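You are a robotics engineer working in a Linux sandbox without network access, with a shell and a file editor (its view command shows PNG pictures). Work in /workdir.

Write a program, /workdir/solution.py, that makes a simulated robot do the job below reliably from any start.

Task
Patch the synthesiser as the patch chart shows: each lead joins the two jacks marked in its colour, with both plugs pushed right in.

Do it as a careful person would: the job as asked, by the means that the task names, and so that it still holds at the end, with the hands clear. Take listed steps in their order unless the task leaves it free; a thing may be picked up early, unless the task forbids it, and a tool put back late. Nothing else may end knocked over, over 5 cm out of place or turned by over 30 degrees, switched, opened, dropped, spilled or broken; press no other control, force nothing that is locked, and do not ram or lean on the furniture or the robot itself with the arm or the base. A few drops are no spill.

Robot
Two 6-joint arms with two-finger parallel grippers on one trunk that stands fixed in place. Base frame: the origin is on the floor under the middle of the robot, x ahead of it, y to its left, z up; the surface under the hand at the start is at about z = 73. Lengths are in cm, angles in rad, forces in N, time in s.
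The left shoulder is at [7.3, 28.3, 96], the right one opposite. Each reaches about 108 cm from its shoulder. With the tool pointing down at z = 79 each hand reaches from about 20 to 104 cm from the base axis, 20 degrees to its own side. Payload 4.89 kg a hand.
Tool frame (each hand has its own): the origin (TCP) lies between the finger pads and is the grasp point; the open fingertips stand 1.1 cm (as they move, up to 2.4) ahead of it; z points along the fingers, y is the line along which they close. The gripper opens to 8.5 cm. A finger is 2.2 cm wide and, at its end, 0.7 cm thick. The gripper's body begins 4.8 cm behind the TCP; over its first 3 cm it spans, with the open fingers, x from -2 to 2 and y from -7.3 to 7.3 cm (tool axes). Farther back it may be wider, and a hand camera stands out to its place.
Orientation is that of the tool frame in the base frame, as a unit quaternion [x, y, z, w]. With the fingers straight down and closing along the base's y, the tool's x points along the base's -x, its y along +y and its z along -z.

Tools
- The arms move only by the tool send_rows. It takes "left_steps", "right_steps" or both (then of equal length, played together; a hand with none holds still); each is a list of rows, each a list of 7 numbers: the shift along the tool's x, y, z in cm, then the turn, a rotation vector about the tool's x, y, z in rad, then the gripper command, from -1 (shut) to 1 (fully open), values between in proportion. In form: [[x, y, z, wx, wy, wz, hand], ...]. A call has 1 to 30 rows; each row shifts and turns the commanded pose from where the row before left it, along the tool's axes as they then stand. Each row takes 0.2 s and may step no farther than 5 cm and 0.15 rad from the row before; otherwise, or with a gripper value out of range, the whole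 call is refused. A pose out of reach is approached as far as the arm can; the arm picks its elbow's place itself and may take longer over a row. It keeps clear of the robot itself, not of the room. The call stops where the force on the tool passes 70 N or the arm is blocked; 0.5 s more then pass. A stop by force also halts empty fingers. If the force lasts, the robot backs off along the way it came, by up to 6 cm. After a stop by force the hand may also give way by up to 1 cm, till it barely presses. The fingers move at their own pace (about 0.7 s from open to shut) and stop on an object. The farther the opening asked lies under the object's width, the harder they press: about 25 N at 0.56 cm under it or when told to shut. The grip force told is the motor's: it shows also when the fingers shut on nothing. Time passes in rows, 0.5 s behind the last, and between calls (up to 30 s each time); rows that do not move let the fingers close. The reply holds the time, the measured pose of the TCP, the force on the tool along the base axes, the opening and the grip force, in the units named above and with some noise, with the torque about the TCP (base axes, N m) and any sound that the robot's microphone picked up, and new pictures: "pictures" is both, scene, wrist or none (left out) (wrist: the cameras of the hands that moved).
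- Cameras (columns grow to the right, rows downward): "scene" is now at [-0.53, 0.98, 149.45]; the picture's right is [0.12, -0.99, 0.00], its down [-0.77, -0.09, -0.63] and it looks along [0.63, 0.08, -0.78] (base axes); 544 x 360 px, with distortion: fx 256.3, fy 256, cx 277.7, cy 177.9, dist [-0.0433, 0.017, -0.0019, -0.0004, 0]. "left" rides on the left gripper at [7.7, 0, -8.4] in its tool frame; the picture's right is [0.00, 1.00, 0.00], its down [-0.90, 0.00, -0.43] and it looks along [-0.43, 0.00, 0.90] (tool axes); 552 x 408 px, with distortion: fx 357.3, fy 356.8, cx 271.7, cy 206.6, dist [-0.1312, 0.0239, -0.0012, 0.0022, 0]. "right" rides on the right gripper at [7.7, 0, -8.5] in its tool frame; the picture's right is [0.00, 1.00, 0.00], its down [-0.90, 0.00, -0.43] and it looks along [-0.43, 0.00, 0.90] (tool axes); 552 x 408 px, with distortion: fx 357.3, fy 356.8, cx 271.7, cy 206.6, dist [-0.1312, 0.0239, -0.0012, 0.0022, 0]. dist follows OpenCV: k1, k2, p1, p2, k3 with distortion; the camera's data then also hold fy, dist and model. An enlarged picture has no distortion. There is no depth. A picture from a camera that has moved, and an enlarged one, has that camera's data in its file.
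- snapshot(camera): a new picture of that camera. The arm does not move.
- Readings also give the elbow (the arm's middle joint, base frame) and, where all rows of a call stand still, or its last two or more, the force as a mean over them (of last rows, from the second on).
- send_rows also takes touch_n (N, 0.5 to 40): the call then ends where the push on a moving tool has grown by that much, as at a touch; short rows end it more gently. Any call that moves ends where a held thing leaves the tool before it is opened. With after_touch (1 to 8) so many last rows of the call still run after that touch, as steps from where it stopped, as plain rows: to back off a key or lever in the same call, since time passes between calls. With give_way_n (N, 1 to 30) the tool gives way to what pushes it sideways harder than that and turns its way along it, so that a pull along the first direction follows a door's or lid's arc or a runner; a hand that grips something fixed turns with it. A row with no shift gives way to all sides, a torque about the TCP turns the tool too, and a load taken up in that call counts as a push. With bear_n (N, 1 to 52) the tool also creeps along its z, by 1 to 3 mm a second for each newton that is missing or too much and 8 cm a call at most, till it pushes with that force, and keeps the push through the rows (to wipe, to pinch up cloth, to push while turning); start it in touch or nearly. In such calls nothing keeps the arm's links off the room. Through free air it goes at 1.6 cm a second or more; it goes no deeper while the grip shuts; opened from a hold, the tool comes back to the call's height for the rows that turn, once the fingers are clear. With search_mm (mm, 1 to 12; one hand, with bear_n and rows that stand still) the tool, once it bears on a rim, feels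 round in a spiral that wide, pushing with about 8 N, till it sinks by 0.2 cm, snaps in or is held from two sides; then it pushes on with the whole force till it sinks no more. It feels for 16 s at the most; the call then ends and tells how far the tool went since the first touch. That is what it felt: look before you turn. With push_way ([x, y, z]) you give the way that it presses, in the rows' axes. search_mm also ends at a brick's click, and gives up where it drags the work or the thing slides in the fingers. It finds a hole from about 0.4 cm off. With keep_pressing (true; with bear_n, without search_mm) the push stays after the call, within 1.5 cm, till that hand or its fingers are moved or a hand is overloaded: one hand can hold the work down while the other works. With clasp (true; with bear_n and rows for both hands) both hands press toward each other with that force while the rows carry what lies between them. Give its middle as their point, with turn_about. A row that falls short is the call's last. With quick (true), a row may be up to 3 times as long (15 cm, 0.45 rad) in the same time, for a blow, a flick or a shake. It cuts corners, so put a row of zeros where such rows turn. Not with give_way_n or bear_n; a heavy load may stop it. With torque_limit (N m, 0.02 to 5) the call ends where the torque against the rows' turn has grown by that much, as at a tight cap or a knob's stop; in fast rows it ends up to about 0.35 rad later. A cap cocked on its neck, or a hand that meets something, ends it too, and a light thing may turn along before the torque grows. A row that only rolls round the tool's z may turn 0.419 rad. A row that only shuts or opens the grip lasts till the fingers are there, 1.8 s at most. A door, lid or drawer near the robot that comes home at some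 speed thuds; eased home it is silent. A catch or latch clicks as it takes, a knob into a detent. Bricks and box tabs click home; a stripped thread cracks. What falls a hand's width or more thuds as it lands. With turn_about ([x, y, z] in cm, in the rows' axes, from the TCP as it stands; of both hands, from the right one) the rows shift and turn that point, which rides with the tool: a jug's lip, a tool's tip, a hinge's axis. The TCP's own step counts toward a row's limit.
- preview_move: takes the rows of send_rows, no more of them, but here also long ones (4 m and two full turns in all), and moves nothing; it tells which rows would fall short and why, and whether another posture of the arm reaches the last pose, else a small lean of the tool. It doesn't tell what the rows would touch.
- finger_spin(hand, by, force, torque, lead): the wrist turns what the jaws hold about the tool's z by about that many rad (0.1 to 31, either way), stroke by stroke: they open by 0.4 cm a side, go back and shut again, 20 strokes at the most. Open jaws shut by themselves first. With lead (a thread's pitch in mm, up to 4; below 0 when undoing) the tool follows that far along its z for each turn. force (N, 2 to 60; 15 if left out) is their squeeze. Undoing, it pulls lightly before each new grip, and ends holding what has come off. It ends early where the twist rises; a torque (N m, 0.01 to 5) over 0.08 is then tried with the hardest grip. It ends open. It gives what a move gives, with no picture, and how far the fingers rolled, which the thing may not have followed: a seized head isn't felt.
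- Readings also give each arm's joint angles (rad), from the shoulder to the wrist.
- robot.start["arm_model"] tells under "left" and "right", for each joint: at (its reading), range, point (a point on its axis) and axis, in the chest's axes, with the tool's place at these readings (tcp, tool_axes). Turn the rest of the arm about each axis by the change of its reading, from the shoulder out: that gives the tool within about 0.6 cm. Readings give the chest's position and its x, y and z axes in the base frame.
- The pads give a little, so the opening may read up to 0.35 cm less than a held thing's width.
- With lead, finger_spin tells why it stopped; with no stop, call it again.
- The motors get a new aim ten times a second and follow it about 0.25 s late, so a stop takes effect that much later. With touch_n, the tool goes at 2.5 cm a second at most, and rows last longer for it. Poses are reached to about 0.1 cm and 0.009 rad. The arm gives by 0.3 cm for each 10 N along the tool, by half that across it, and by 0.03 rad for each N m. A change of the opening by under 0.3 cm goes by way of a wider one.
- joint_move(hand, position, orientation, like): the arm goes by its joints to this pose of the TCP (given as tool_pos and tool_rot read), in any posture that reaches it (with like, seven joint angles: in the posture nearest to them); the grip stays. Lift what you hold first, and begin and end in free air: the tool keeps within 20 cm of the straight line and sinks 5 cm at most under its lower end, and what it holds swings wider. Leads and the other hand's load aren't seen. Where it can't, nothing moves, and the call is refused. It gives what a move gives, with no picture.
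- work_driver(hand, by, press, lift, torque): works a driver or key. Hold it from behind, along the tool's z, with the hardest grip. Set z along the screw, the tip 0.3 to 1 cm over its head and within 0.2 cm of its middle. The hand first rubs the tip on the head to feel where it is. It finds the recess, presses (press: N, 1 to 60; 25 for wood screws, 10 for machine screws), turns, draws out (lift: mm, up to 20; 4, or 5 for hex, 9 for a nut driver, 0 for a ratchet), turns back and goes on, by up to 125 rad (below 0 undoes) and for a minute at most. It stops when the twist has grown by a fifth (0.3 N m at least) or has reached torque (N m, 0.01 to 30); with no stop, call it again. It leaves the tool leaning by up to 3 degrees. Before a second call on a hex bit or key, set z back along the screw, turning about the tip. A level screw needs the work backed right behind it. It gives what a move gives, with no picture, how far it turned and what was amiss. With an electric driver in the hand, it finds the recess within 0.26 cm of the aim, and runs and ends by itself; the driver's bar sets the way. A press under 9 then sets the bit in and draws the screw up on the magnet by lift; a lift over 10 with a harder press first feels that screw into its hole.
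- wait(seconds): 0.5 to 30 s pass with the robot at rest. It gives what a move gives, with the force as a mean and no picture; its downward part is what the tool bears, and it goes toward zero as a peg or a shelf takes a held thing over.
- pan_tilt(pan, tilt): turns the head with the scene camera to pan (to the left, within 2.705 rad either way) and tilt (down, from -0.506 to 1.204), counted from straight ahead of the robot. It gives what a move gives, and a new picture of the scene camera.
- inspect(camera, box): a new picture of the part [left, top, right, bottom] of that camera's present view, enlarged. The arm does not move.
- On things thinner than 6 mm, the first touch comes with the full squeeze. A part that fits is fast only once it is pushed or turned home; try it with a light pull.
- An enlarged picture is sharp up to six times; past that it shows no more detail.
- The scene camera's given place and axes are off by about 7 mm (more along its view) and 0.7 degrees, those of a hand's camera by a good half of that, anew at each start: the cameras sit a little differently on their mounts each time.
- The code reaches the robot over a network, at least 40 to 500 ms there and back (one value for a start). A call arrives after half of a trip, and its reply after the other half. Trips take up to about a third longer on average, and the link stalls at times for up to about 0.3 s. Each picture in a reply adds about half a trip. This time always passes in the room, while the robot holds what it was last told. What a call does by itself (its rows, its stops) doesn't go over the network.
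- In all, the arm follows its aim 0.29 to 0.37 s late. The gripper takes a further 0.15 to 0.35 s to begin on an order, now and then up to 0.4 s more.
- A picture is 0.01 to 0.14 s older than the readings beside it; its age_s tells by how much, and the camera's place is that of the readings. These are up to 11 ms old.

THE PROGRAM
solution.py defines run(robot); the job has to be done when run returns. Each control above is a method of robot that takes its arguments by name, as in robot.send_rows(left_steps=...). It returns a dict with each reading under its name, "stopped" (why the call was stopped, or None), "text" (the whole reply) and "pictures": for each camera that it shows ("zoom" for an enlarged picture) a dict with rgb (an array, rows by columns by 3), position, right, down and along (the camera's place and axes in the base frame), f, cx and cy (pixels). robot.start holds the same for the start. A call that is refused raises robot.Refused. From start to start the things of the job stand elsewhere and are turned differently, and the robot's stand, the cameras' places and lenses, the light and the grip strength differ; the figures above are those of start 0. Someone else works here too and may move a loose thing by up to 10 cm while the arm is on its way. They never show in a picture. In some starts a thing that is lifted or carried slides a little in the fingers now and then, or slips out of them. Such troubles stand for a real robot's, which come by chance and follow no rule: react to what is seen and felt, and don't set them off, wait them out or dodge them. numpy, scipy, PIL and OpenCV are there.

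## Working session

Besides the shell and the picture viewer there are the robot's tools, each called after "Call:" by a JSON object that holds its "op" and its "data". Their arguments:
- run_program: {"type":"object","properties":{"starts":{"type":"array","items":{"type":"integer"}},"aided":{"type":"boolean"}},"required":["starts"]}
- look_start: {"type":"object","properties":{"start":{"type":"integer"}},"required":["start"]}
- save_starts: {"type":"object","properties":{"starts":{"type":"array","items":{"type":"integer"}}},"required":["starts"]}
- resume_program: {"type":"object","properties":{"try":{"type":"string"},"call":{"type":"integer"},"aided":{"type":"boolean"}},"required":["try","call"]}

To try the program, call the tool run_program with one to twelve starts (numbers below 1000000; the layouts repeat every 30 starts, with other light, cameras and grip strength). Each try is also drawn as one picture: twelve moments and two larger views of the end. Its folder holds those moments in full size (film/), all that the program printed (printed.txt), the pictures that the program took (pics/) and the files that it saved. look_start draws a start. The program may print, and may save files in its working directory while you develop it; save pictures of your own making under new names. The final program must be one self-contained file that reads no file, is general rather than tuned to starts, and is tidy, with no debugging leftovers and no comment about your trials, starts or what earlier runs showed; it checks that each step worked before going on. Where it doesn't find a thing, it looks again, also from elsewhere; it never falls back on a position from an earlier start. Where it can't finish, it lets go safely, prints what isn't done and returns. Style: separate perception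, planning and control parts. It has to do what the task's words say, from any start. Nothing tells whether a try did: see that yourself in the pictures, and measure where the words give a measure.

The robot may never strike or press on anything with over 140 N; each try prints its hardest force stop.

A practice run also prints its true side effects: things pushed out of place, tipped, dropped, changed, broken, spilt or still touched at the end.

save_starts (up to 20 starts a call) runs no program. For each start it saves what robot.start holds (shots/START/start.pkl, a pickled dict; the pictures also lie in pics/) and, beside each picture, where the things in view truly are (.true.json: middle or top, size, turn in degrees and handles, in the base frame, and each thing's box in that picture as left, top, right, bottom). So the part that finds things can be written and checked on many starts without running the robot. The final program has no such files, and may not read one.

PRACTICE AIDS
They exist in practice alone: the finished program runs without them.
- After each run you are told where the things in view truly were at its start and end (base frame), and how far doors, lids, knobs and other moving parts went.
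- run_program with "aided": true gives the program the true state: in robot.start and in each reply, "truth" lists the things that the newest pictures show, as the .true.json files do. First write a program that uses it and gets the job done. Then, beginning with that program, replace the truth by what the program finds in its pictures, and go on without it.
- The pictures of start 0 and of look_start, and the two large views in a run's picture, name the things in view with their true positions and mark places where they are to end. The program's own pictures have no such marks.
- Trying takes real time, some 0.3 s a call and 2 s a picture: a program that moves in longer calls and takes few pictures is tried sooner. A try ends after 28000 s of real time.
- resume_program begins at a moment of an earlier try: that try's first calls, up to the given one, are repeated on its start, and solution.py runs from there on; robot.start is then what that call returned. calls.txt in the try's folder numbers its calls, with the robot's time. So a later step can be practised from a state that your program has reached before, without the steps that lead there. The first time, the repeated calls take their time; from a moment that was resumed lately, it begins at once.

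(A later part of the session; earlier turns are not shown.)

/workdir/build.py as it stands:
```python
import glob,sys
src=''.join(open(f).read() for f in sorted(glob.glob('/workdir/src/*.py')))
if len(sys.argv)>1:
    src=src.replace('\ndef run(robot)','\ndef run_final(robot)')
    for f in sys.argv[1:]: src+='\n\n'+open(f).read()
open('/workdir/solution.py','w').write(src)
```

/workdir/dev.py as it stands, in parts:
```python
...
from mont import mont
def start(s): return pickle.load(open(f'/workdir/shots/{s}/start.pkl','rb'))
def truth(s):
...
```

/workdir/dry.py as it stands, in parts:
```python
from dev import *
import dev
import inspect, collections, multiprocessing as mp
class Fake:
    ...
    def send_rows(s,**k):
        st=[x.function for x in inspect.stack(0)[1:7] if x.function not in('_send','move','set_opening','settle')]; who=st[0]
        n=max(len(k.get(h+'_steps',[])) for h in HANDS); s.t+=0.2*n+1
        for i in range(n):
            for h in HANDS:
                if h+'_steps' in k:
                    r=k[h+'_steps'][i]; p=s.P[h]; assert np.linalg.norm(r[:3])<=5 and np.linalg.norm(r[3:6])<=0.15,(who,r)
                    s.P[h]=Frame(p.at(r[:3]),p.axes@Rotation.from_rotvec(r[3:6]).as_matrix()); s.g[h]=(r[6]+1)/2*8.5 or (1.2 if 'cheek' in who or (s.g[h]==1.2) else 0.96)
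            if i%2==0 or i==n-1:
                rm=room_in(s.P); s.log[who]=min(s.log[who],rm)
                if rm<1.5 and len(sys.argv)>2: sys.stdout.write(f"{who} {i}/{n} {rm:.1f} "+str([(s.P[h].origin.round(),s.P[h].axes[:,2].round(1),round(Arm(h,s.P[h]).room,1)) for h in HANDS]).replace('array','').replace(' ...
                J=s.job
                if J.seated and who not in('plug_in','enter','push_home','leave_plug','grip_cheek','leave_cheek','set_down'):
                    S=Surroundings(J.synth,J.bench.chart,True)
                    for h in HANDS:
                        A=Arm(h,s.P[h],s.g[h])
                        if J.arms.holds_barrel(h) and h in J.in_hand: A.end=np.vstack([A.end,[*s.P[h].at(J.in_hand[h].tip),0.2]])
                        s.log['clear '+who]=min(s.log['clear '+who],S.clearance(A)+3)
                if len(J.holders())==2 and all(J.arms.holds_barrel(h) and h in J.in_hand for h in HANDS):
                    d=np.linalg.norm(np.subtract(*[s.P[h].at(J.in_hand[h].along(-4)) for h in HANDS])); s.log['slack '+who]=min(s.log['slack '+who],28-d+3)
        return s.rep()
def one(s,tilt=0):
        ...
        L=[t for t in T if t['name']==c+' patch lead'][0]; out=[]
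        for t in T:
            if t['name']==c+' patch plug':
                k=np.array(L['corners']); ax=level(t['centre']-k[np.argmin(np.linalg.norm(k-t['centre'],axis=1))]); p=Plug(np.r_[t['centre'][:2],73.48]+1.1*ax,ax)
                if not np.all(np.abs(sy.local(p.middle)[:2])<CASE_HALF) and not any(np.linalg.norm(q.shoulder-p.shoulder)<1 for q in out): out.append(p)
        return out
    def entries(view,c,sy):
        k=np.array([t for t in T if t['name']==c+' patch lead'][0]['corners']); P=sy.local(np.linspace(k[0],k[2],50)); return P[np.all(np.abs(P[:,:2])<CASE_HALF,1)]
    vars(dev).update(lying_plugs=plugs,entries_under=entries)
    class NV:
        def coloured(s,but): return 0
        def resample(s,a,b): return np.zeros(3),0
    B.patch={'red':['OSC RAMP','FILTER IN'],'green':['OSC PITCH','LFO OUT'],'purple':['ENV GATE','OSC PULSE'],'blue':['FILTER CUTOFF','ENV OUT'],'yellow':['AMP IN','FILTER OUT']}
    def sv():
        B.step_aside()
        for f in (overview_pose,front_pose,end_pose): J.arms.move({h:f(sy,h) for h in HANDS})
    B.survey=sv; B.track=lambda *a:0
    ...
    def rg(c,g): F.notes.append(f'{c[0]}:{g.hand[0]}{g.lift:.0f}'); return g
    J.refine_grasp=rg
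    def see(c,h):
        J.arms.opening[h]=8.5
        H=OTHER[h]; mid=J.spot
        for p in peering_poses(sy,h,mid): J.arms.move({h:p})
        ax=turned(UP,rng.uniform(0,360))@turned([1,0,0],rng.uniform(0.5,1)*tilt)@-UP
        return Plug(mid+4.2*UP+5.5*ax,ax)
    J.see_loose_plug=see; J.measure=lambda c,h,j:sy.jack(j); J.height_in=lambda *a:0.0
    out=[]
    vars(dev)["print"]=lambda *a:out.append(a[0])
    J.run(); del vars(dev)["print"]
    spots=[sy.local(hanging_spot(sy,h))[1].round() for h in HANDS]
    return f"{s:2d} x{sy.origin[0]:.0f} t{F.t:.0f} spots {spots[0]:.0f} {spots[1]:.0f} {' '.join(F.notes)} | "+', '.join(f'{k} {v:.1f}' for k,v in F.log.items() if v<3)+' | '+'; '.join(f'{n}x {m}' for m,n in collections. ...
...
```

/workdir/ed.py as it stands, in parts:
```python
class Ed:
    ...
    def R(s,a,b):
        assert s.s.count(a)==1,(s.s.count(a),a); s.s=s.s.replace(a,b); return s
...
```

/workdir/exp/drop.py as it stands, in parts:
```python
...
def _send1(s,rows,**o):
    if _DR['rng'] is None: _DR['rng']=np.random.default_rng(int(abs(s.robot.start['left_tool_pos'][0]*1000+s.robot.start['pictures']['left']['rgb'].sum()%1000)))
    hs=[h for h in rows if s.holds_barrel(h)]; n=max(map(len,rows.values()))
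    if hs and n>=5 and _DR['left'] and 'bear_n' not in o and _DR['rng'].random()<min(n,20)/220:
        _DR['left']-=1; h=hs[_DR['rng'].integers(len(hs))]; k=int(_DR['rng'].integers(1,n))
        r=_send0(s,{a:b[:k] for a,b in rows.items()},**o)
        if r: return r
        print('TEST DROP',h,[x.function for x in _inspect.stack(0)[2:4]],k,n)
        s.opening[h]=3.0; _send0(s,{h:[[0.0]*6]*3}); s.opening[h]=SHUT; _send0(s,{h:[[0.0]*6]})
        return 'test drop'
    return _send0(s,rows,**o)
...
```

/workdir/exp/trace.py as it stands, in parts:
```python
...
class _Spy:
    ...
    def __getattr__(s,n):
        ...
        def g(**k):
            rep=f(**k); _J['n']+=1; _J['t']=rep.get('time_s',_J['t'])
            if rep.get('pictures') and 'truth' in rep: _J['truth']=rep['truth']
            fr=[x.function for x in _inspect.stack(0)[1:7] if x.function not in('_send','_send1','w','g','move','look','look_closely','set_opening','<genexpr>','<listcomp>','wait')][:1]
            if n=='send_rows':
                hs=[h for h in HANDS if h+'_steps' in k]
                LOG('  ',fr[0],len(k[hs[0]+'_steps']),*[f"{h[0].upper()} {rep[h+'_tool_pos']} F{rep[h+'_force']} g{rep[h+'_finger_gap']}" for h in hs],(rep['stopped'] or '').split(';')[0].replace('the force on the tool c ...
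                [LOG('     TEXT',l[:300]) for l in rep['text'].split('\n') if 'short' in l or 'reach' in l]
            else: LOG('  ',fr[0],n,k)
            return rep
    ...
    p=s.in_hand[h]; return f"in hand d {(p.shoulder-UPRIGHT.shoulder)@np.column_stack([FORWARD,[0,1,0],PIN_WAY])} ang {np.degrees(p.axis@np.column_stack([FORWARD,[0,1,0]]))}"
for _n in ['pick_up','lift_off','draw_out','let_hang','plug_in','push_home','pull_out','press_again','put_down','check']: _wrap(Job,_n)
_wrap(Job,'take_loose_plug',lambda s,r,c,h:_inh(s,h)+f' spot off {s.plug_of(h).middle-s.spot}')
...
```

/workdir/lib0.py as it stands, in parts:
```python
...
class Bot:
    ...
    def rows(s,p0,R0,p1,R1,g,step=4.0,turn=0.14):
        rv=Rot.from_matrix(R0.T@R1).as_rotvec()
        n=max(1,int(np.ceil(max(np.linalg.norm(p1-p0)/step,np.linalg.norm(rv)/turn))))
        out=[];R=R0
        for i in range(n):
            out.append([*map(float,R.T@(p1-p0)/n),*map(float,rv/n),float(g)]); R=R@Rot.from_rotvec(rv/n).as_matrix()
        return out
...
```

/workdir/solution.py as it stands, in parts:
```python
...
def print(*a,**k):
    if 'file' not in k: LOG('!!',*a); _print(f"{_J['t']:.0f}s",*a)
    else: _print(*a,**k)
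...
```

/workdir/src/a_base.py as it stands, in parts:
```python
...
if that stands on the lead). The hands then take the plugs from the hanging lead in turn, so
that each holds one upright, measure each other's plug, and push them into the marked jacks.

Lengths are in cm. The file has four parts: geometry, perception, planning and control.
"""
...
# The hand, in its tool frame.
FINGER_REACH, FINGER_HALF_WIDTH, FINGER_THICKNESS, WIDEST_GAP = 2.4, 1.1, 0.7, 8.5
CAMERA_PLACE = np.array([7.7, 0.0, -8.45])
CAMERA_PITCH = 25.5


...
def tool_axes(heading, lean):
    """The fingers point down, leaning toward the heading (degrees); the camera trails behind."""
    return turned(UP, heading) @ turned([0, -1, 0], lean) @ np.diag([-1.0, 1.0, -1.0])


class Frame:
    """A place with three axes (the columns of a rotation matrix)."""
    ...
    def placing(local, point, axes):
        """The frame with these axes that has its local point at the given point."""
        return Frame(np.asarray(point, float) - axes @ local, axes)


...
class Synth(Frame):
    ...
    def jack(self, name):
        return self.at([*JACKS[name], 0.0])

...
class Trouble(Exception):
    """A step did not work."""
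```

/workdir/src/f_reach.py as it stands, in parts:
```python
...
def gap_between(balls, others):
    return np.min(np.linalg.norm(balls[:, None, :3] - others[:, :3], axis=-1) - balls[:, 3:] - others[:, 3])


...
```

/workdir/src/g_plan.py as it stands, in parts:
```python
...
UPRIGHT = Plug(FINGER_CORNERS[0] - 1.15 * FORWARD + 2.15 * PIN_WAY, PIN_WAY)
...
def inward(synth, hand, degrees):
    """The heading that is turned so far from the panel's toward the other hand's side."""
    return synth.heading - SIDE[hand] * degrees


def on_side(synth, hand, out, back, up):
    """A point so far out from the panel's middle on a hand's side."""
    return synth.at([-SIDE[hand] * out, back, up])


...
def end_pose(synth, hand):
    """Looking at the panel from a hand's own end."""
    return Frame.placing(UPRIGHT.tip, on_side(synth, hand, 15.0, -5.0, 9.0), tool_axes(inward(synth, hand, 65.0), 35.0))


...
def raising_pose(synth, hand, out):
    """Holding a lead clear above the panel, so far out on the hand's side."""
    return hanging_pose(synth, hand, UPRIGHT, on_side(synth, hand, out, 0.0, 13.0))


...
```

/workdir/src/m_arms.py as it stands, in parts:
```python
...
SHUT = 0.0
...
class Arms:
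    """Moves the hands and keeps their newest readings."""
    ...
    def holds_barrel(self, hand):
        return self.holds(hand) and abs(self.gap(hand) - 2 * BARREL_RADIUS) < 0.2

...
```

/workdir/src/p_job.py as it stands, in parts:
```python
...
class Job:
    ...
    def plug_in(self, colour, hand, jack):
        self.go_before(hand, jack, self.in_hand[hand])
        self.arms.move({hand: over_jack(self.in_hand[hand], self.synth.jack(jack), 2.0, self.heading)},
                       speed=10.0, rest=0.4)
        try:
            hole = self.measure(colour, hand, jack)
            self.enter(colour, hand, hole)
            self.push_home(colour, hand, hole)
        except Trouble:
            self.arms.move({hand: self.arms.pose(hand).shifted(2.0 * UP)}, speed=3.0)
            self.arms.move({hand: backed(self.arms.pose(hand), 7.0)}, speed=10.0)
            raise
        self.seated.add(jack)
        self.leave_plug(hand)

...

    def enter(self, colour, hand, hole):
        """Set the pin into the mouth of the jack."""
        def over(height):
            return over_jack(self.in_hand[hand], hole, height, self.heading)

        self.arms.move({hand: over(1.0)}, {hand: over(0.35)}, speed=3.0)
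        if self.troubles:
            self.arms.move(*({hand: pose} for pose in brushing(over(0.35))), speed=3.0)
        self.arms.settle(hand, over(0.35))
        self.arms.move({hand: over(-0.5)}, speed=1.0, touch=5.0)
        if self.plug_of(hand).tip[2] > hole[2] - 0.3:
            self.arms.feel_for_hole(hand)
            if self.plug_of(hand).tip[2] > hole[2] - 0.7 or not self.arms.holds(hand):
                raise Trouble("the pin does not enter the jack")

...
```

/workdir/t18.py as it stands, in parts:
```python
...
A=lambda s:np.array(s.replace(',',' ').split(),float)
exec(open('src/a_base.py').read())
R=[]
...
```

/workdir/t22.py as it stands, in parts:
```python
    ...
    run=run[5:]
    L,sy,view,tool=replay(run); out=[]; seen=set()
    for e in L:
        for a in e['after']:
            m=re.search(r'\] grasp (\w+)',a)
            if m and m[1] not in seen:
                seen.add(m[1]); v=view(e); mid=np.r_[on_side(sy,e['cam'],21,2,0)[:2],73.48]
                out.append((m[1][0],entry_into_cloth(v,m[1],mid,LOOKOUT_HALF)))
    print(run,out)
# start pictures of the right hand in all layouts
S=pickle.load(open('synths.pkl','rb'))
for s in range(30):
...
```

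```bash
cd /workdir; cat src/c_synth.py; python3 build.py; awk 'length>120{print FILENAME":"FNR": "$0}' src/*.py; python3 - <<'E'
import ast,re,collections
src=open('/workdir/solution.py').read(); t=ast.parse(src)
names=set()
for n in ast.walk(t):
    if isinstance(n,(ast.FunctionDef,ast.ClassDef)): names.add(n.name)
    if isinstance(n,ast.Name) and isinstance(n.ctx,ast.Store): names.add(n.id)
    if isinstance(n,ast.Attribute) and isinstance(n.ctx,ast.Store): names.add(n.attr)
    if isinstance(n,ast.alias): names.add(n.asname or n.name)
print('unused',[n for n in names if len(re.findall(r'\b'+n+r'\b',src))<2])
for f in ast.walk(t):
    if isinstance(f,ast.FunctionDef):
        used={n.id for n in ast.walk(f) if isinstance(n,ast.Name) and isinstance(n.ctx,ast.Load)}
        st={n.id for n in ast.walk(f) if isinstance(n,ast.Name) and isinstance(n.ctx,ast.Store)}|{a.arg for a in f.args.args}
        u=st-used-{'_','self'}
        if u: print(f.name,u)
print([src[:m.start()].count('\n') for m in re.finditer(r'\n\n\n\n',src)], [m.group(1) for m in re.finditer(r'[^\n]\n\n((?:def|class) \w+)',src)])
E
```

```text
# ======================================================================================
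# Perception: the synthesiser
# ======================================================================================

def find_case(view):
    """Rough place of the synthesiser in a view from the head: a pale panel with dark knobs
    between two dark cheeks, over a dark front. None if there is no such thing."""
    step = 0.4
    shape = grid(19.5, 12.5, step)
    u, v = np.abs(shape[..., 0]), shape[..., 1]
    model = np.zeros(u.shape, np.float32)
    model[(u < CASE_HALF[0]) & (v < CASE_HALF[1]) & (v > -CASE_HALF[1] - 3.0)] = -0.8
    model[(u < PANEL_HALF[0]) & (v < -PANEL_HALF[1]) & (v > -PANEL_HALF[1] - 3.0)] = -1.2
    model[(u < PANEL_HALF[0]) & (np.abs(v) < PANEL_HALF[1])] = 0.1
    for knob in KNOB_PLACES:
        model[np.hypot(shape[..., 0] - knob[0], (v - knob[1] - 0.6) / 1.4) < 0.9] = -1.5
    model, brightness, best = blur(model, 0.8), view.brightness(), (0.6, None)
    area = grid(60.0, 50.0, step)
    for heading in np.arange(-45.0, 45.1, 2.5):
        trial = Synth(65.0, 0.0, heading)
        plan, _ = view.resample(brightness, trial.at(area))
        place, score = peak(cv2.matchTemplate(plan, model, cv2.TM_CCOEFF_NORMED))
        if score > best[0]:
            best = score, trial.nudged(*(area[0, 0, :2] - shape[0, 0, :2] + place * step), 0.0)
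    return best[1]


def table_colour(view, synth):
    """The colour of the grey table around the synthesiser."""
    area = grid(26.0, 14.0, 0.5, -CASE_HEIGHT)
    colours, shown = view.resample(view.rgb, synth.at(area))
    colours = colours[shown & np.any(np.abs(area[..., :2]) > CASE_HALF + 3.5, -1)].astype(float)
    pale = colours.min(1) >= 0.7 * np.percentile(colours.min(1), 90)
    return np.median(colours[pale], 0)


def jack_likeness(view, synth, points, step):
    """How much each point of a grid on the panel looks like a jack: a dark hole in a grey ring."""
    radius = np.linalg.norm(grid(0.8, 0.8, step)[..., :2], axis=-1)
    model = blur(np.where(radius < 0.2, -1.0, np.where(radius < 0.52, -0.45, 0.0)).astype(np.float32), 0.06 / step)
    plan, shown = view.resample(view.rgb.astype(np.float32).mean(2), synth.at(points))
    border = len(model) // 2
    scores = cv2.matchTemplate(cv2.copyMakeBorder(plan, *[border] * 4, cv2.BORDER_REPLICATE), model,
                               cv2.TM_CCOEFF_NORMED)
    return scores * cv2.erode(shown.astype(np.uint8), np.ones(model.shape, np.uint8))


def find_hole(view, synth, place):
    """The middle of a free jack near this place on the panel; None if none is seen."""
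    step, inner = 0.03, slice(28, -28)
    patch = grid(1.3, 1.3, step) + [*place, 0.0]
    where, score = peak(jack_likeness(view, synth, patch, step)[inner, inner])
    return synth.at(patch[inner, inner][0, 0] + [*(where * step), 0.0]) if score > 0.8 else None


def find_jacks(view, synth, reach):
    """The jacks' pixels in a view, by their number, when the panel is within reach of its guess."""
    step = 0.08
    area = grid(14.0 + reach, 5.5 + reach, step)
    likeness = np.maximum(jack_likeness(view, synth, area, step), 0) ** 3
    slack = cv2.dilate(likeness, np.ones((5, 5), np.uint8))
    shifts, best = grid(reach, reach, step)[..., :2], (-1.0, None)
    for degrees in np.arange(-3.0, 3.1, 0.75):
        places = (JACK_PLACES @ turned(UP, degrees).T)[:, :2]
        total = sum(sample(slack, (place + shifts - area[0, 0, :2]) / step) for place in places)
        where, score = peak(blur(total, 1.5))
        if score > best[0]:
            best = score, places + shifts[0, 0] + where * step
    holes = [find_hole(view, synth, place) for place in best[1]]
    return {number: view.pixel(hole) for number, hole in enumerate(holes) if hole is not None}


def adjust(sightings, synth):
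    """The panel's place and each camera's mount error, from (camera, view, jack pixels)."""
    cameras = sorted({camera for camera, _, _ in sightings})
    spread = np.concatenate([np.repeat([0.8, 0.015] if camera == "scene" else [0.4, 0.008], 3) for camera in cameras])

    def unpack(x):
        return Synth(*x[:4]), dict(zip(cameras, x[4:].reshape(-1, 6)))

    def misses(x):
        panel, errors = unpack(x)
        pixel_misses = [View(view.picture, errors[camera]).pixel(panel.at(JACK_PLACES[list(jacks)]))
                        - list(jacks.values()) for camera, view, jacks in sightings]
        return np.r_[np.concatenate(pixel_misses).ravel() / 0.15, x[4:] / spread, (x[3] - synth.origin[2]) / 0.3]

    start = np.r_[synth.origin[:2], synth.heading, synth.origin[2], np.zeros(len(spread))]
    fit = least_squares(misses, start, loss="soft_l1", f_scale=2.0, x_scale="jac")
    return (*unpack(fit.x), 0.15 * np.median(np.abs(fit.fun[:-len(spread) - 1])))




class PanelPrint:
    """What is printed on the panel, learnt from views of it, to find the panel again by."""

    STEP, HALF = 0.1, (15.5, 7.0)

    def __init__(self, views, synth):
        area = grid(*self.HALF, self.STEP)
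        plans = [self._ink(view, synth, area) for view in views]
        seen = sum(clear for _, clear in plans)
        self.known = ((seen > 0) & (area[..., 1] < KNOB_PLACES[0, 1] - 1.5)).astype(np.float32)
        self.ink = sum(ink for ink, _ in plans) / np.maximum(seen, 1) * self.known

    @staticmethod
    def _ink(view, synth, area):
        """The print as seen from above, and where neither a lead nor a finger hides it."""
        plan, shown = view.resample(view.brightness(), synth.at(area))
        coloured, _ = view.resample(view.coloured(), synth.at(area))
        paper = cv2.morphologyEx(plan, cv2.MORPH_CLOSE, np.ones((13, 13), np.uint8))
        clear = shown & (coloured < 0.3) & (paper > np.log(0.6 * view.white.mean()))
        clear = cv2.erode(clear.astype(np.float32), np.ones((7, 7), np.uint8))
        ink = np.clip(paper - plan, 0.0, 0.7) * clear
        return (blur(ink, 1.0) - blur(ink, 6.0)) * clear, clear

    def _match(self, view, synth, reach):
        ink, clear = self._ink(view, synth, grid(self.HALF[0] + reach, self.HALF[1] + reach, self.STEP))
        shared, ours, theirs = (cv2.matchTemplate(image, model, cv2.TM_CCORR) for image, model in
                                ((ink, self.ink), (clear, self.ink ** 2), (ink ** 2, self.known)))
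        enough = ours > 0.12 * np.sum(self.ink ** 2)
        place, score = peak(enough * shared / np.sqrt(np.maximum(ours * theirs, 1e-6)))
        return score, synth.nudged(*(place * self.STEP - reach), 0.0)

    def search(self, view, synth):
        """The panel in a view, when it may have been moved by a hand's width; None if it isn't."""
        score, synth = max((self._match(view, synth.nudged(0, 0, degrees), 12.0) for degrees in range(-30, 31, 2)),
                           key=lambda match: match[0])
        return self.find(view, synth, 1.0) if score > 0.5 else None

    def find(self, view, synth, reach):
        """The panel in a view, within reach of its guess and a few degrees; None if it isn't."""
        score, synth = max((self._match(view, synth.nudged(0, 0, degrees), reach) for degrees in range(-4, 5)),
                           key=lambda match: match[0])
        if score < 0.5:
            return None
        area = grid(*self.HALF, self.STEP)
        ink, clear = self._ink(view, synth, area)
        weight = clear * self.known
        gain = np.sum(ink * self.ink) / np.sum(weight * self.ink ** 2)

        def misses(x):
            back = ((area - [x[0], x[1], 0.0]) @ turned(UP, x[2]) - area[0, 0])[..., :2] / self.STEP
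            model = map_coordinates(self.ink, back[weight > 0].T[::-1], output=float, order=1, mode="nearest")
            return gain * model - ink[weight > 0]

        return synth.nudged(*least_squares(misses, np.zeros(3), loss="soft_l1", f_scale=0.05, max_nfev=12).x)


# ======================================================================================
# Perception: the chart
# ======================================================================================

def find_chart(view, synth):
    """The frame of the chart's diagram: where the layout of the jacks covers the most discs."""
    step = 0.3
    area = grid(55.0, 30.0, step, CHART_HEIGHT - CASE_HEIGHT) + [0.0, 40.0, 0.0]
    scale, coloured = view.pixels_per_cm(synth.at(area.mean((0, 1)))), view.coloured()
    discs = np.clip(blur(coloured, 0.5 * scale) - blur(coloured, 1.5 * scale), 0.0, 0.4)
    slope = turned([1, 0, 0], CHART_SLOPE)
    marks = CHART_SCALE * JACK_PLACES @ slope.T
    plans = {z: np.multiply(*view.resample(discs, synth.at(area + z * UP))) for z in set(marks[:, 2])}
    best = -1.0, None
    for degrees in np.arange(-24.0, 24.1, 2.0):
        total = sum(shifted(plans[z], shift[:2] / step) for shift, z in zip(marks @ turned(UP, degrees).T, marks[:, 2]))
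        place, score = peak(blur(total, 1.0))
        if score > best[0]:
            best = score, Frame(synth.at(area[0, 0] + [*(place * step), 0.0]), synth.axes @ turned(UP, degrees) @ slope)
    return best[1]


def read_chart(view, chart):
    """The two jacks of each colour; None unless the whole diagram is seen and makes sense."""
    patch = {}
    for name, place in zip(JACKS, CHART_SCALE * JACK_PLACES):
        paper, shown = view.resample(view.brightness(), chart.at(place + grid(1.8, 1.8, 0.2)))
        if not shown.all() or np.median(paper) < np.log(0.55 * view.white.mean()):
            return None
        for colour, likeness in view.likeness.items():
            if view.resample(likeness, chart.at(place + grid(0.4, 0.4, 0.2)))[0].mean() > 0.55:
                patch.setdefault(colour, []).append(name)
    return patch if patch and all(len(names) == 2 for names in patch.values()) else None
src/g_plan.py:116:     return Frame.placing(UPRIGHT.tip, on_side(synth, hand, 10.0, -9.0, 14.0), tool_axes(inward(synth, hand, 15.0), 35.0))
src/g_plan.py:151:     return Frame.placing(CAMERA_PLACE, on_side(synth, hand, 16.0, -24.0, 22.0), tool_axes(inward(synth, hand, 25.0), 25.0))
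src/g_plan.py:210:                    *(surroundings.clearance(arm) + 2.0 for arm in arms), *(gap_between(arm.hand, cable) for arm in arms),
unused ['CAMERA_PITCH', 'FINGER_THICKNESS']
enter {'colour'}
[374] ['def find_case', 'def find_chart', 'def plug_cover']
```

```bash
cd /workdir; python3 - <<'E'
s=open('dry.py').read()
s=s.replace("entries_under=entries)","entries_under=entries,entry_into_cloth=lambda *a:None)")
s=s.replace("J.measure=lambda c,h,j:sy.jack(j);","J.measure=meas;").replace("    J.see_loose_plug=see;","""    seen=set()
    def meas(c,h,j):
        if os.environ.get('DROP') and j not in seen:
            seen.add(j); F.g[h]=0.0; raise Trouble('drop')
        return sy.jack(j)
    ro=J.raise_off_panel
    def raise_off_panel(h):
        for k in range(3): J.troubles=k; ro(h)
    J.raise_off_panel=raise_off_panel
    J.see_loose_plug=see;""").replace("import dev\n","import dev,os\n").replace("s.g[h]=(r[6]+1)/2*8.5 or (1.2","s.g[h]=(r[6]+1)/2*8.5 or (s.g[h]>0)*(1.2")
open('dry.py','w').write(s)
E
time DROP=1 OMP_NUM_THREADS=1 python3 dry.py 10 | cut -c1-220
```

```text
 0 x58 t1357 spots 2 2 r:l0 g:r0 p:r0 b:r0 y:l0 | clear go_before 2.2, clear take_hold_in 2.2, clear grip_standing 0.9, clear take_loose_plug 2.8, clear raise_off_panel 2.5, clear pull_out 0.9 | 2x red lead: drop; 2x gre
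 1 x58 t1355 spots 6 2 r:l0 g:r0 p:r0 b:r0 y:l0 | clear go_before 2.2, clear take_hold_in 2.2, clear grip_standing 0.9, clear take_loose_plug 2.8, clear raise_off_panel 2.5, clear pull_out 0.9 | 2x red lead: drop; 2x gre
 2 x57 t1363 spots 2 14 r:l0 g:r0 p:r0 b:r0 y:l0 | clear go_before 2.2, clear take_hold_in 2.2, clear grip_standing 0.9, clear take_loose_plug 2.8, clear let_hang 3.0, clear raise_off_panel 2.5, clear pull_out 0.9 | 2x r
 3 x73 t1381 spots -2 2 r:l0 g:r0 p:r0 b:l6 y:l0 | clear go_before 2.2, clear take_hold_in 2.2, clear grip_standing 0.9, clear raise_off_panel 2.5, clear pull_out 0.9, clear draw_out 1.4 | 2x red lead: drop; 2x green lea
 4 x80 t1410 spots -6 -6 r:l0 g:r0 p:r0 b:l6 y:r6 | grip_lying 2.3, hang_lead -0.5, see 3.0, take_loose_plug 3.0, let_hang 3.0, go_before 3.0, clear go_before 2.2, clear take_hold_in 2.2, clear grip_standing 0.9, clear r
 5 x54 t1418 spots 6 10 r:l0 g:r0 p:r0 b:l6 y:r6 | clear go_before 2.2, clear take_hold_in 2.2, clear grip_standing 0.9, clear take_loose_plug 2.4, clear raise_off_panel 2.5, clear pull_out 0.9, clear draw_out 1.4 | 2x r
 6 x64 t1386 spots 2 2 r:l9 g:r0 p:r0 b:r0 y:l0 | draw_out 1.1, set_down 1.1, leave_cheek 1.1, hang_lead 1.3, clear go_before 2.2, clear take_hold_in 2.2, clear grip_standing 0.9, clear take_loose_plug 2.8, clear raise_o
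 7 x70 t1352 spots -6 2 r:l0 g:r0 p:r0 b:r0 y:l0 | hang_lead 0.7, clear go_before 2.2, clear take_hold_in 2.2, clear grip_standing 0.9, clear take_loose_plug 2.9, clear raise_off_panel 2.5, clear pull_out 0.9 | 2x red le
 8 x59 t1376 spots 2 2 r:l0 g:r0 p:r0 b:r0 y:r6 | clear go_before 2.2, clear take_hold_in 2.2, clear grip_standing 0.9, clear take_loose_plug 2.9, clear raise_off_panel 2.5, clear pull_out 0.9, clear draw_out 1.4 | 2x re
 9 x51 t1371 spots 10 10 r:l0 g:r0 p:r0 b:r0 y:l0 | clear go_before 2.2, clear take_hold_in 2.2, clear grip_standing 0.9, clear take_loose_plug 2.6, clear raise_off_panel 2.5, clear pull_out 0.9 | 2x red lead: drop; 2x g
10 x63 t1353 spots 2 2 r:l0 g:r0 p:r0 b:r0 y:l0 | clear go_before 2.2, clear take_hold_in 2.2, clear grip_standing 0.9, clear take_loose_plug 2.7, clear raise_off_panel 2.5, clear pull_out 0.9 | 2x red lead: drop; 2x gre
11 x64 t1405 spots 2 2 r:r6 g:r0 p:r0 b:r0 y:r6 | grip_lying 2.6, clear go_before 2.2, clear take_hold_in 2.2, clear grip_standing 0.9, clear take_loose_plug 2.9, clear raise_off_panel 2.5, clear pull_out 0.9, clear draw
12 x63 t1360 spots 2 6 r:l0 g:r0 p:r0 b:r0 y:l0 | clear go_before 2.2, clear take_hold_in 2.2, clear grip_standing 0.9, clear take_loose_plug 2.9, clear raise_off_panel 2.5, clear pull_out 0.9 | 2x red lead: drop; 2x gre
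13 x67 t1409 spots 2 2 r:r6 g:r0 p:r0 b:l6 y:l0 | clear go_before 2.2, clear take_hold_in 2.2, clear grip_standing 0.9, clear take_loose_plug 2.7, clear let_hang 2.9, clear raise_off_panel 2.5, clear pull_out 0.9, clear 
14 x58 t1361 spots 2 2 r:l0 g:r0 p:r0 b:r0 y:l0 | clear go_before 2.2, clear take_hold_in 2.2, clear grip_standing 0.9, clear take_loose_plug 3.0, clear raise_off_panel 2.5, clear pull_out 0.9 | 2x red lead: drop; 2x gre
15 x77 t1440 spots 2 -6 r:r6 g:l6 p:r0 b:l6 y:l0 | grip_lying 1.8, hang_lead 0.3, clear go_before 2.2, clear take_hold_in 2.2, clear grip_standing 0.9, clear draw_out 1.4, clear take_loose_plug 2.8, clear let_hang 3.0, c
16 x56 t1418 spots 10 2 r:l0 g:r0 p:r0 b:l6 y:r6 | grip_lying 2.6, clear go_before 2.2, clear take_hold_in 2.2, clear grip_standing 0.9, clear take_loose_plug 2.8, clear raise_off_panel 2.5, clear pull_out 0.9, clear dra
17 x49 t1373 spots 14 6 r:l0 g:r0 p:r0 b:r0 y:l0 | go_before 2.7, clear go_before 2.2, clear take_hold_in 2.2, clear grip_standing 0.9, clear take_loose_plug 3.0, clear raise_off_panel 2.5, clear pull_out 0.9 | 2x red le
18 x63 t1431 spots -6 2 r:l0 g:l6 p:r0 b:l6 y:r6 | hang_lead 1.8, clear go_before 2.2, clear take_hold_in 2.2, clear grip_standing 0.9, clear draw_out 1.4, clear take_loose_plug 2.8, clear raise_off_panel 2.5, clear pull
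19 x56 t1417 spots 6 2 r:r6 g:r0 p:r0 b:l6 y:l0 | grip_lying 2.9, clear go_before 2.2, clear take_hold_in 2.2, clear grip_standing 0.9, clear take_loose_plug 2.8, clear raise_off_panel 2.5, clear pull_out 0.9, clear draw
20 x57 t1413 spots 6 6 r:l0 g:l6 p:r0 b:l6 y:l0 | clear go_before 2.2, clear take_hold_in 2.2, clear grip_standing 0.9, clear draw_out 1.4, clear take_loose_plug 2.8, clear raise_off_panel 2.5, clear pull_out 0.9 | 2x re
21 x60 t1355 spots 2 2 r:l0 g:r0 p:r0 b:r0 y:l0 | clear go_before 2.2, clear take_hold_in 2.2, clear grip_standing 0.9, clear take_loose_plug 2.8, clear raise_off_panel 2.5, clear pull_out 0.9 | 2x red lead: drop; 2x gre
22 x57 t1352 spots 2 2 r:l0 g:r0 p:r0 b:r0 y:l0 | take_loose_plug 2.3, clear go_before 2.2, clear take_hold_in 2.2, clear grip_standing 0.9, clear take_loose_plug 2.9, clear raise_off_panel 2.5, clear pull_out 0.9 | 2x r
23 x64 t1403 spots 2 2 r:l0 g:r0 p:r0 b:l6 y:r6 | clear go_before 2.2, clear take_hold_in 2.2, clear grip_standing 0.9, clear take_loose_plug 2.8, clear raise_off_panel 2.5, clear pull_out 0.9, clear draw_out 1.4 | 2x re
24 x58 t1351 spots 6 2 r:l0 g:r0 p:r0 b:r0 y:l0 | clear go_before 2.2, clear take_hold_in 2.2, clear grip_standing 0.9, clear take_loose_plug 2.8, clear let_hang 3.0, clear raise_off_panel 2.5, clear pull_out 0.9 | 2x re
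25 x65 t1375 spots 2 2 r:l0 g:r0 p:r0 b:r0 y:r6 | clear go_before 2.2, clear take_hold_in 2.2, clear grip_standing 0.9, clear take_loose_plug 2.8, clear raise_off_panel 2.5, clear pull_out 0.9, clear draw_out 1.4 | 2x re
26 x69 t1406 spots 2 2 r:l0 g:r0 p:r0 b:l6 y:r6 | clear go_before 2.2, clear take_hold_in 2.2, clear grip_standing 0.9, clear take_loose_plug 2.7, clear raise_off_panel 2.5, clear pull_out 0.9, clear draw_out 1.4 | 2x re
27 x63 t1375 spots 2 2 r:l0 g:r0 p:r0 b:r0 y:r6 | clear go_before 2.2, clear take_hold_in 2.2, clear grip_standing 0.9, clear raise_off_panel 2.5, clear pull_out 0.9, clear draw_out 1.4 | 2x red lead: drop; 2x green lead
28 x55 t1364 spots 6 6 r:l0 g:r0 p:r0 b:r0 y:l0 | clear go_before 2.2, clear take_hold_in 2.2, clear grip_standing 0.9, clear raise_off_panel 2.5, clear pull_out 0.9 | 2x red lead: drop; 2x green lead: drop; 2x purple le
29 x62 t1354 spots 2 2 r:l0 g:r0 p:r0 b:r0 y:l0 | clear go_before 2.2, clear take_hold_in 2.2, clear grip_standing 0.9, clear take_loose_plug 2.8, clear let_hang 3.0, clear raise_off_panel 2.5, clear pull_out 0.9 | 2x re
real	2m38.976s
user	4m52.938s
sys	0m0.538s
```

```bash
cd /workdir; python3 - <<'E'
from ed import Ed
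with Ed('a_base.py') as e:
    e.R('FINGER_REACH, FINGER_HALF_WIDTH, FINGER_THICKNESS, WIDEST_GAP = 2.4, 1.1, 0.7, 8.5','FINGER_REACH, FINGER_HALF_WIDTH, WIDEST_GAP = 2.4, 1.1, 8.5').R('CAMERA_PITCH = 25.5\n','')
    e.R('''into the marked jacks.
''','''into the marked jacks.
A lead that is caught in a cloth is left where it lies, and reported.
''')
with Ed('c_synth.py') as e:
    e.R('\n\n\n\n\nclass PanelPrint','\n\n\nclass PanelPrint')
with Ed('g_plan.py') as e:
    e.R('''    return Frame.placing(UPRIGHT.tip, on_side(synth, hand, 10.0, -9.0, 14.0), tool_axes(inward(synth, hand, 15.0), 35.0))''','''    axes = tool_axes(inward(synth, hand, 15.0), 35.0)
    return Frame.placing(UPRIGHT.tip, on_side(synth, hand, 10.0, -9.0, 14.0), axes)''')
    e.R('''    return Frame.placing(UPRIGHT.tip, on_side(synth, hand, 15.0, -5.0, 9.0), tool_axes(inward(synth, hand, 65.0), 35.0))''','''    axes = tool_axes(inward(synth, hand, 65.0), 35.0)
    return Frame.placing(UPRIGHT.tip, on_side(synth, hand, 15.0, -5.0, 9.0), axes)''')
    e.R('''    return Frame.placing(CAMERA_PLACE, on_side(synth, hand, 16.0, -24.0, 22.0), tool_axes(inward(synth, hand, 25.0), 25.0))''','''    axes = tool_axes(inward(synth, hand, 25.0), 25.0)
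    return Frame.placing(CAMERA_PLACE, on_side(synth, hand, 16.0, -24.0, 22.0), axes)''')
    e.R('''for arm in arms), *(gap_between(arm.hand''','''for arm in arms),
                   *(gap_between(arm.hand''')
    e.R('on_side(synth, hand, out, 0.0, 13.0)','on_side(synth, hand, out, -3.0, 13.0)')
with Ed('p_job.py') as e:
    e.R('self.enter(colour, hand, hole)','self.enter(hand, hole)').R('def enter(self, colour, hand, hole)','def enter(self, hand, hole)')
import pickle
P=[pickle.load(open(f'shots/{s}/start.pkl','rb'))['left_tool_pos'] for s in range(30)]
s=open('exp/trace.py').read()
s=s.replace("            rep=f(**k);","            if _time.time()-_J['T0']>2200: raise RuntimeError('wall clock guard')\n            rep=f(**k);").replace("'t':0}","'t':0,'T0':_time.time()}").replace("'check']:","'check','tug','raise_off_panel']:")
open('exp/trace.py','w').write(s)
open('exp/drop2.py','w').write('''# test harness: drops over the panel
_POS=%r
_DR={'n':0}
_send0=Arms._send
def _send1(s,rows,**o):
    lay=int(np.argmin(np.linalg.norm(np.subtract(_POS,s.robot.start['left_tool_pos']),axis=1)))
    if lay not in(0,20,24,25) and _inspect.stack(0)[2].function=='plug_in' and all(s.holds_barrel(h) for h in rows):
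        _DR['n']+=1
        if _DR['n'] in (1+lay%%4,7+lay%%3):
            h=list(rows)[0]; _send0(s,{h:rows[h][:2+lay%%2*4]})
            print('TEST DROP',h); s.opening[h]=3.0; _send0(s,{h:[[0.0]*6]*3}); s.opening[h]=SHUT; _send0(s,{h:[[0.0]*6]})
            return 'test drop'
    return _send0(s,rows,**o)
Arms._send=_send1
''' % [list(map(float,p)) for p in P])
E
python3 build.py exp/trace.py exp/drop2.py exp/go.py; python3 -c "import solution"; head -3 runs/026_start54/calls.txt | cut -c1-200
```

```text
1 2.4 s send_rows
2 2.5 s snapshot
3 3.1 s snapshot
```

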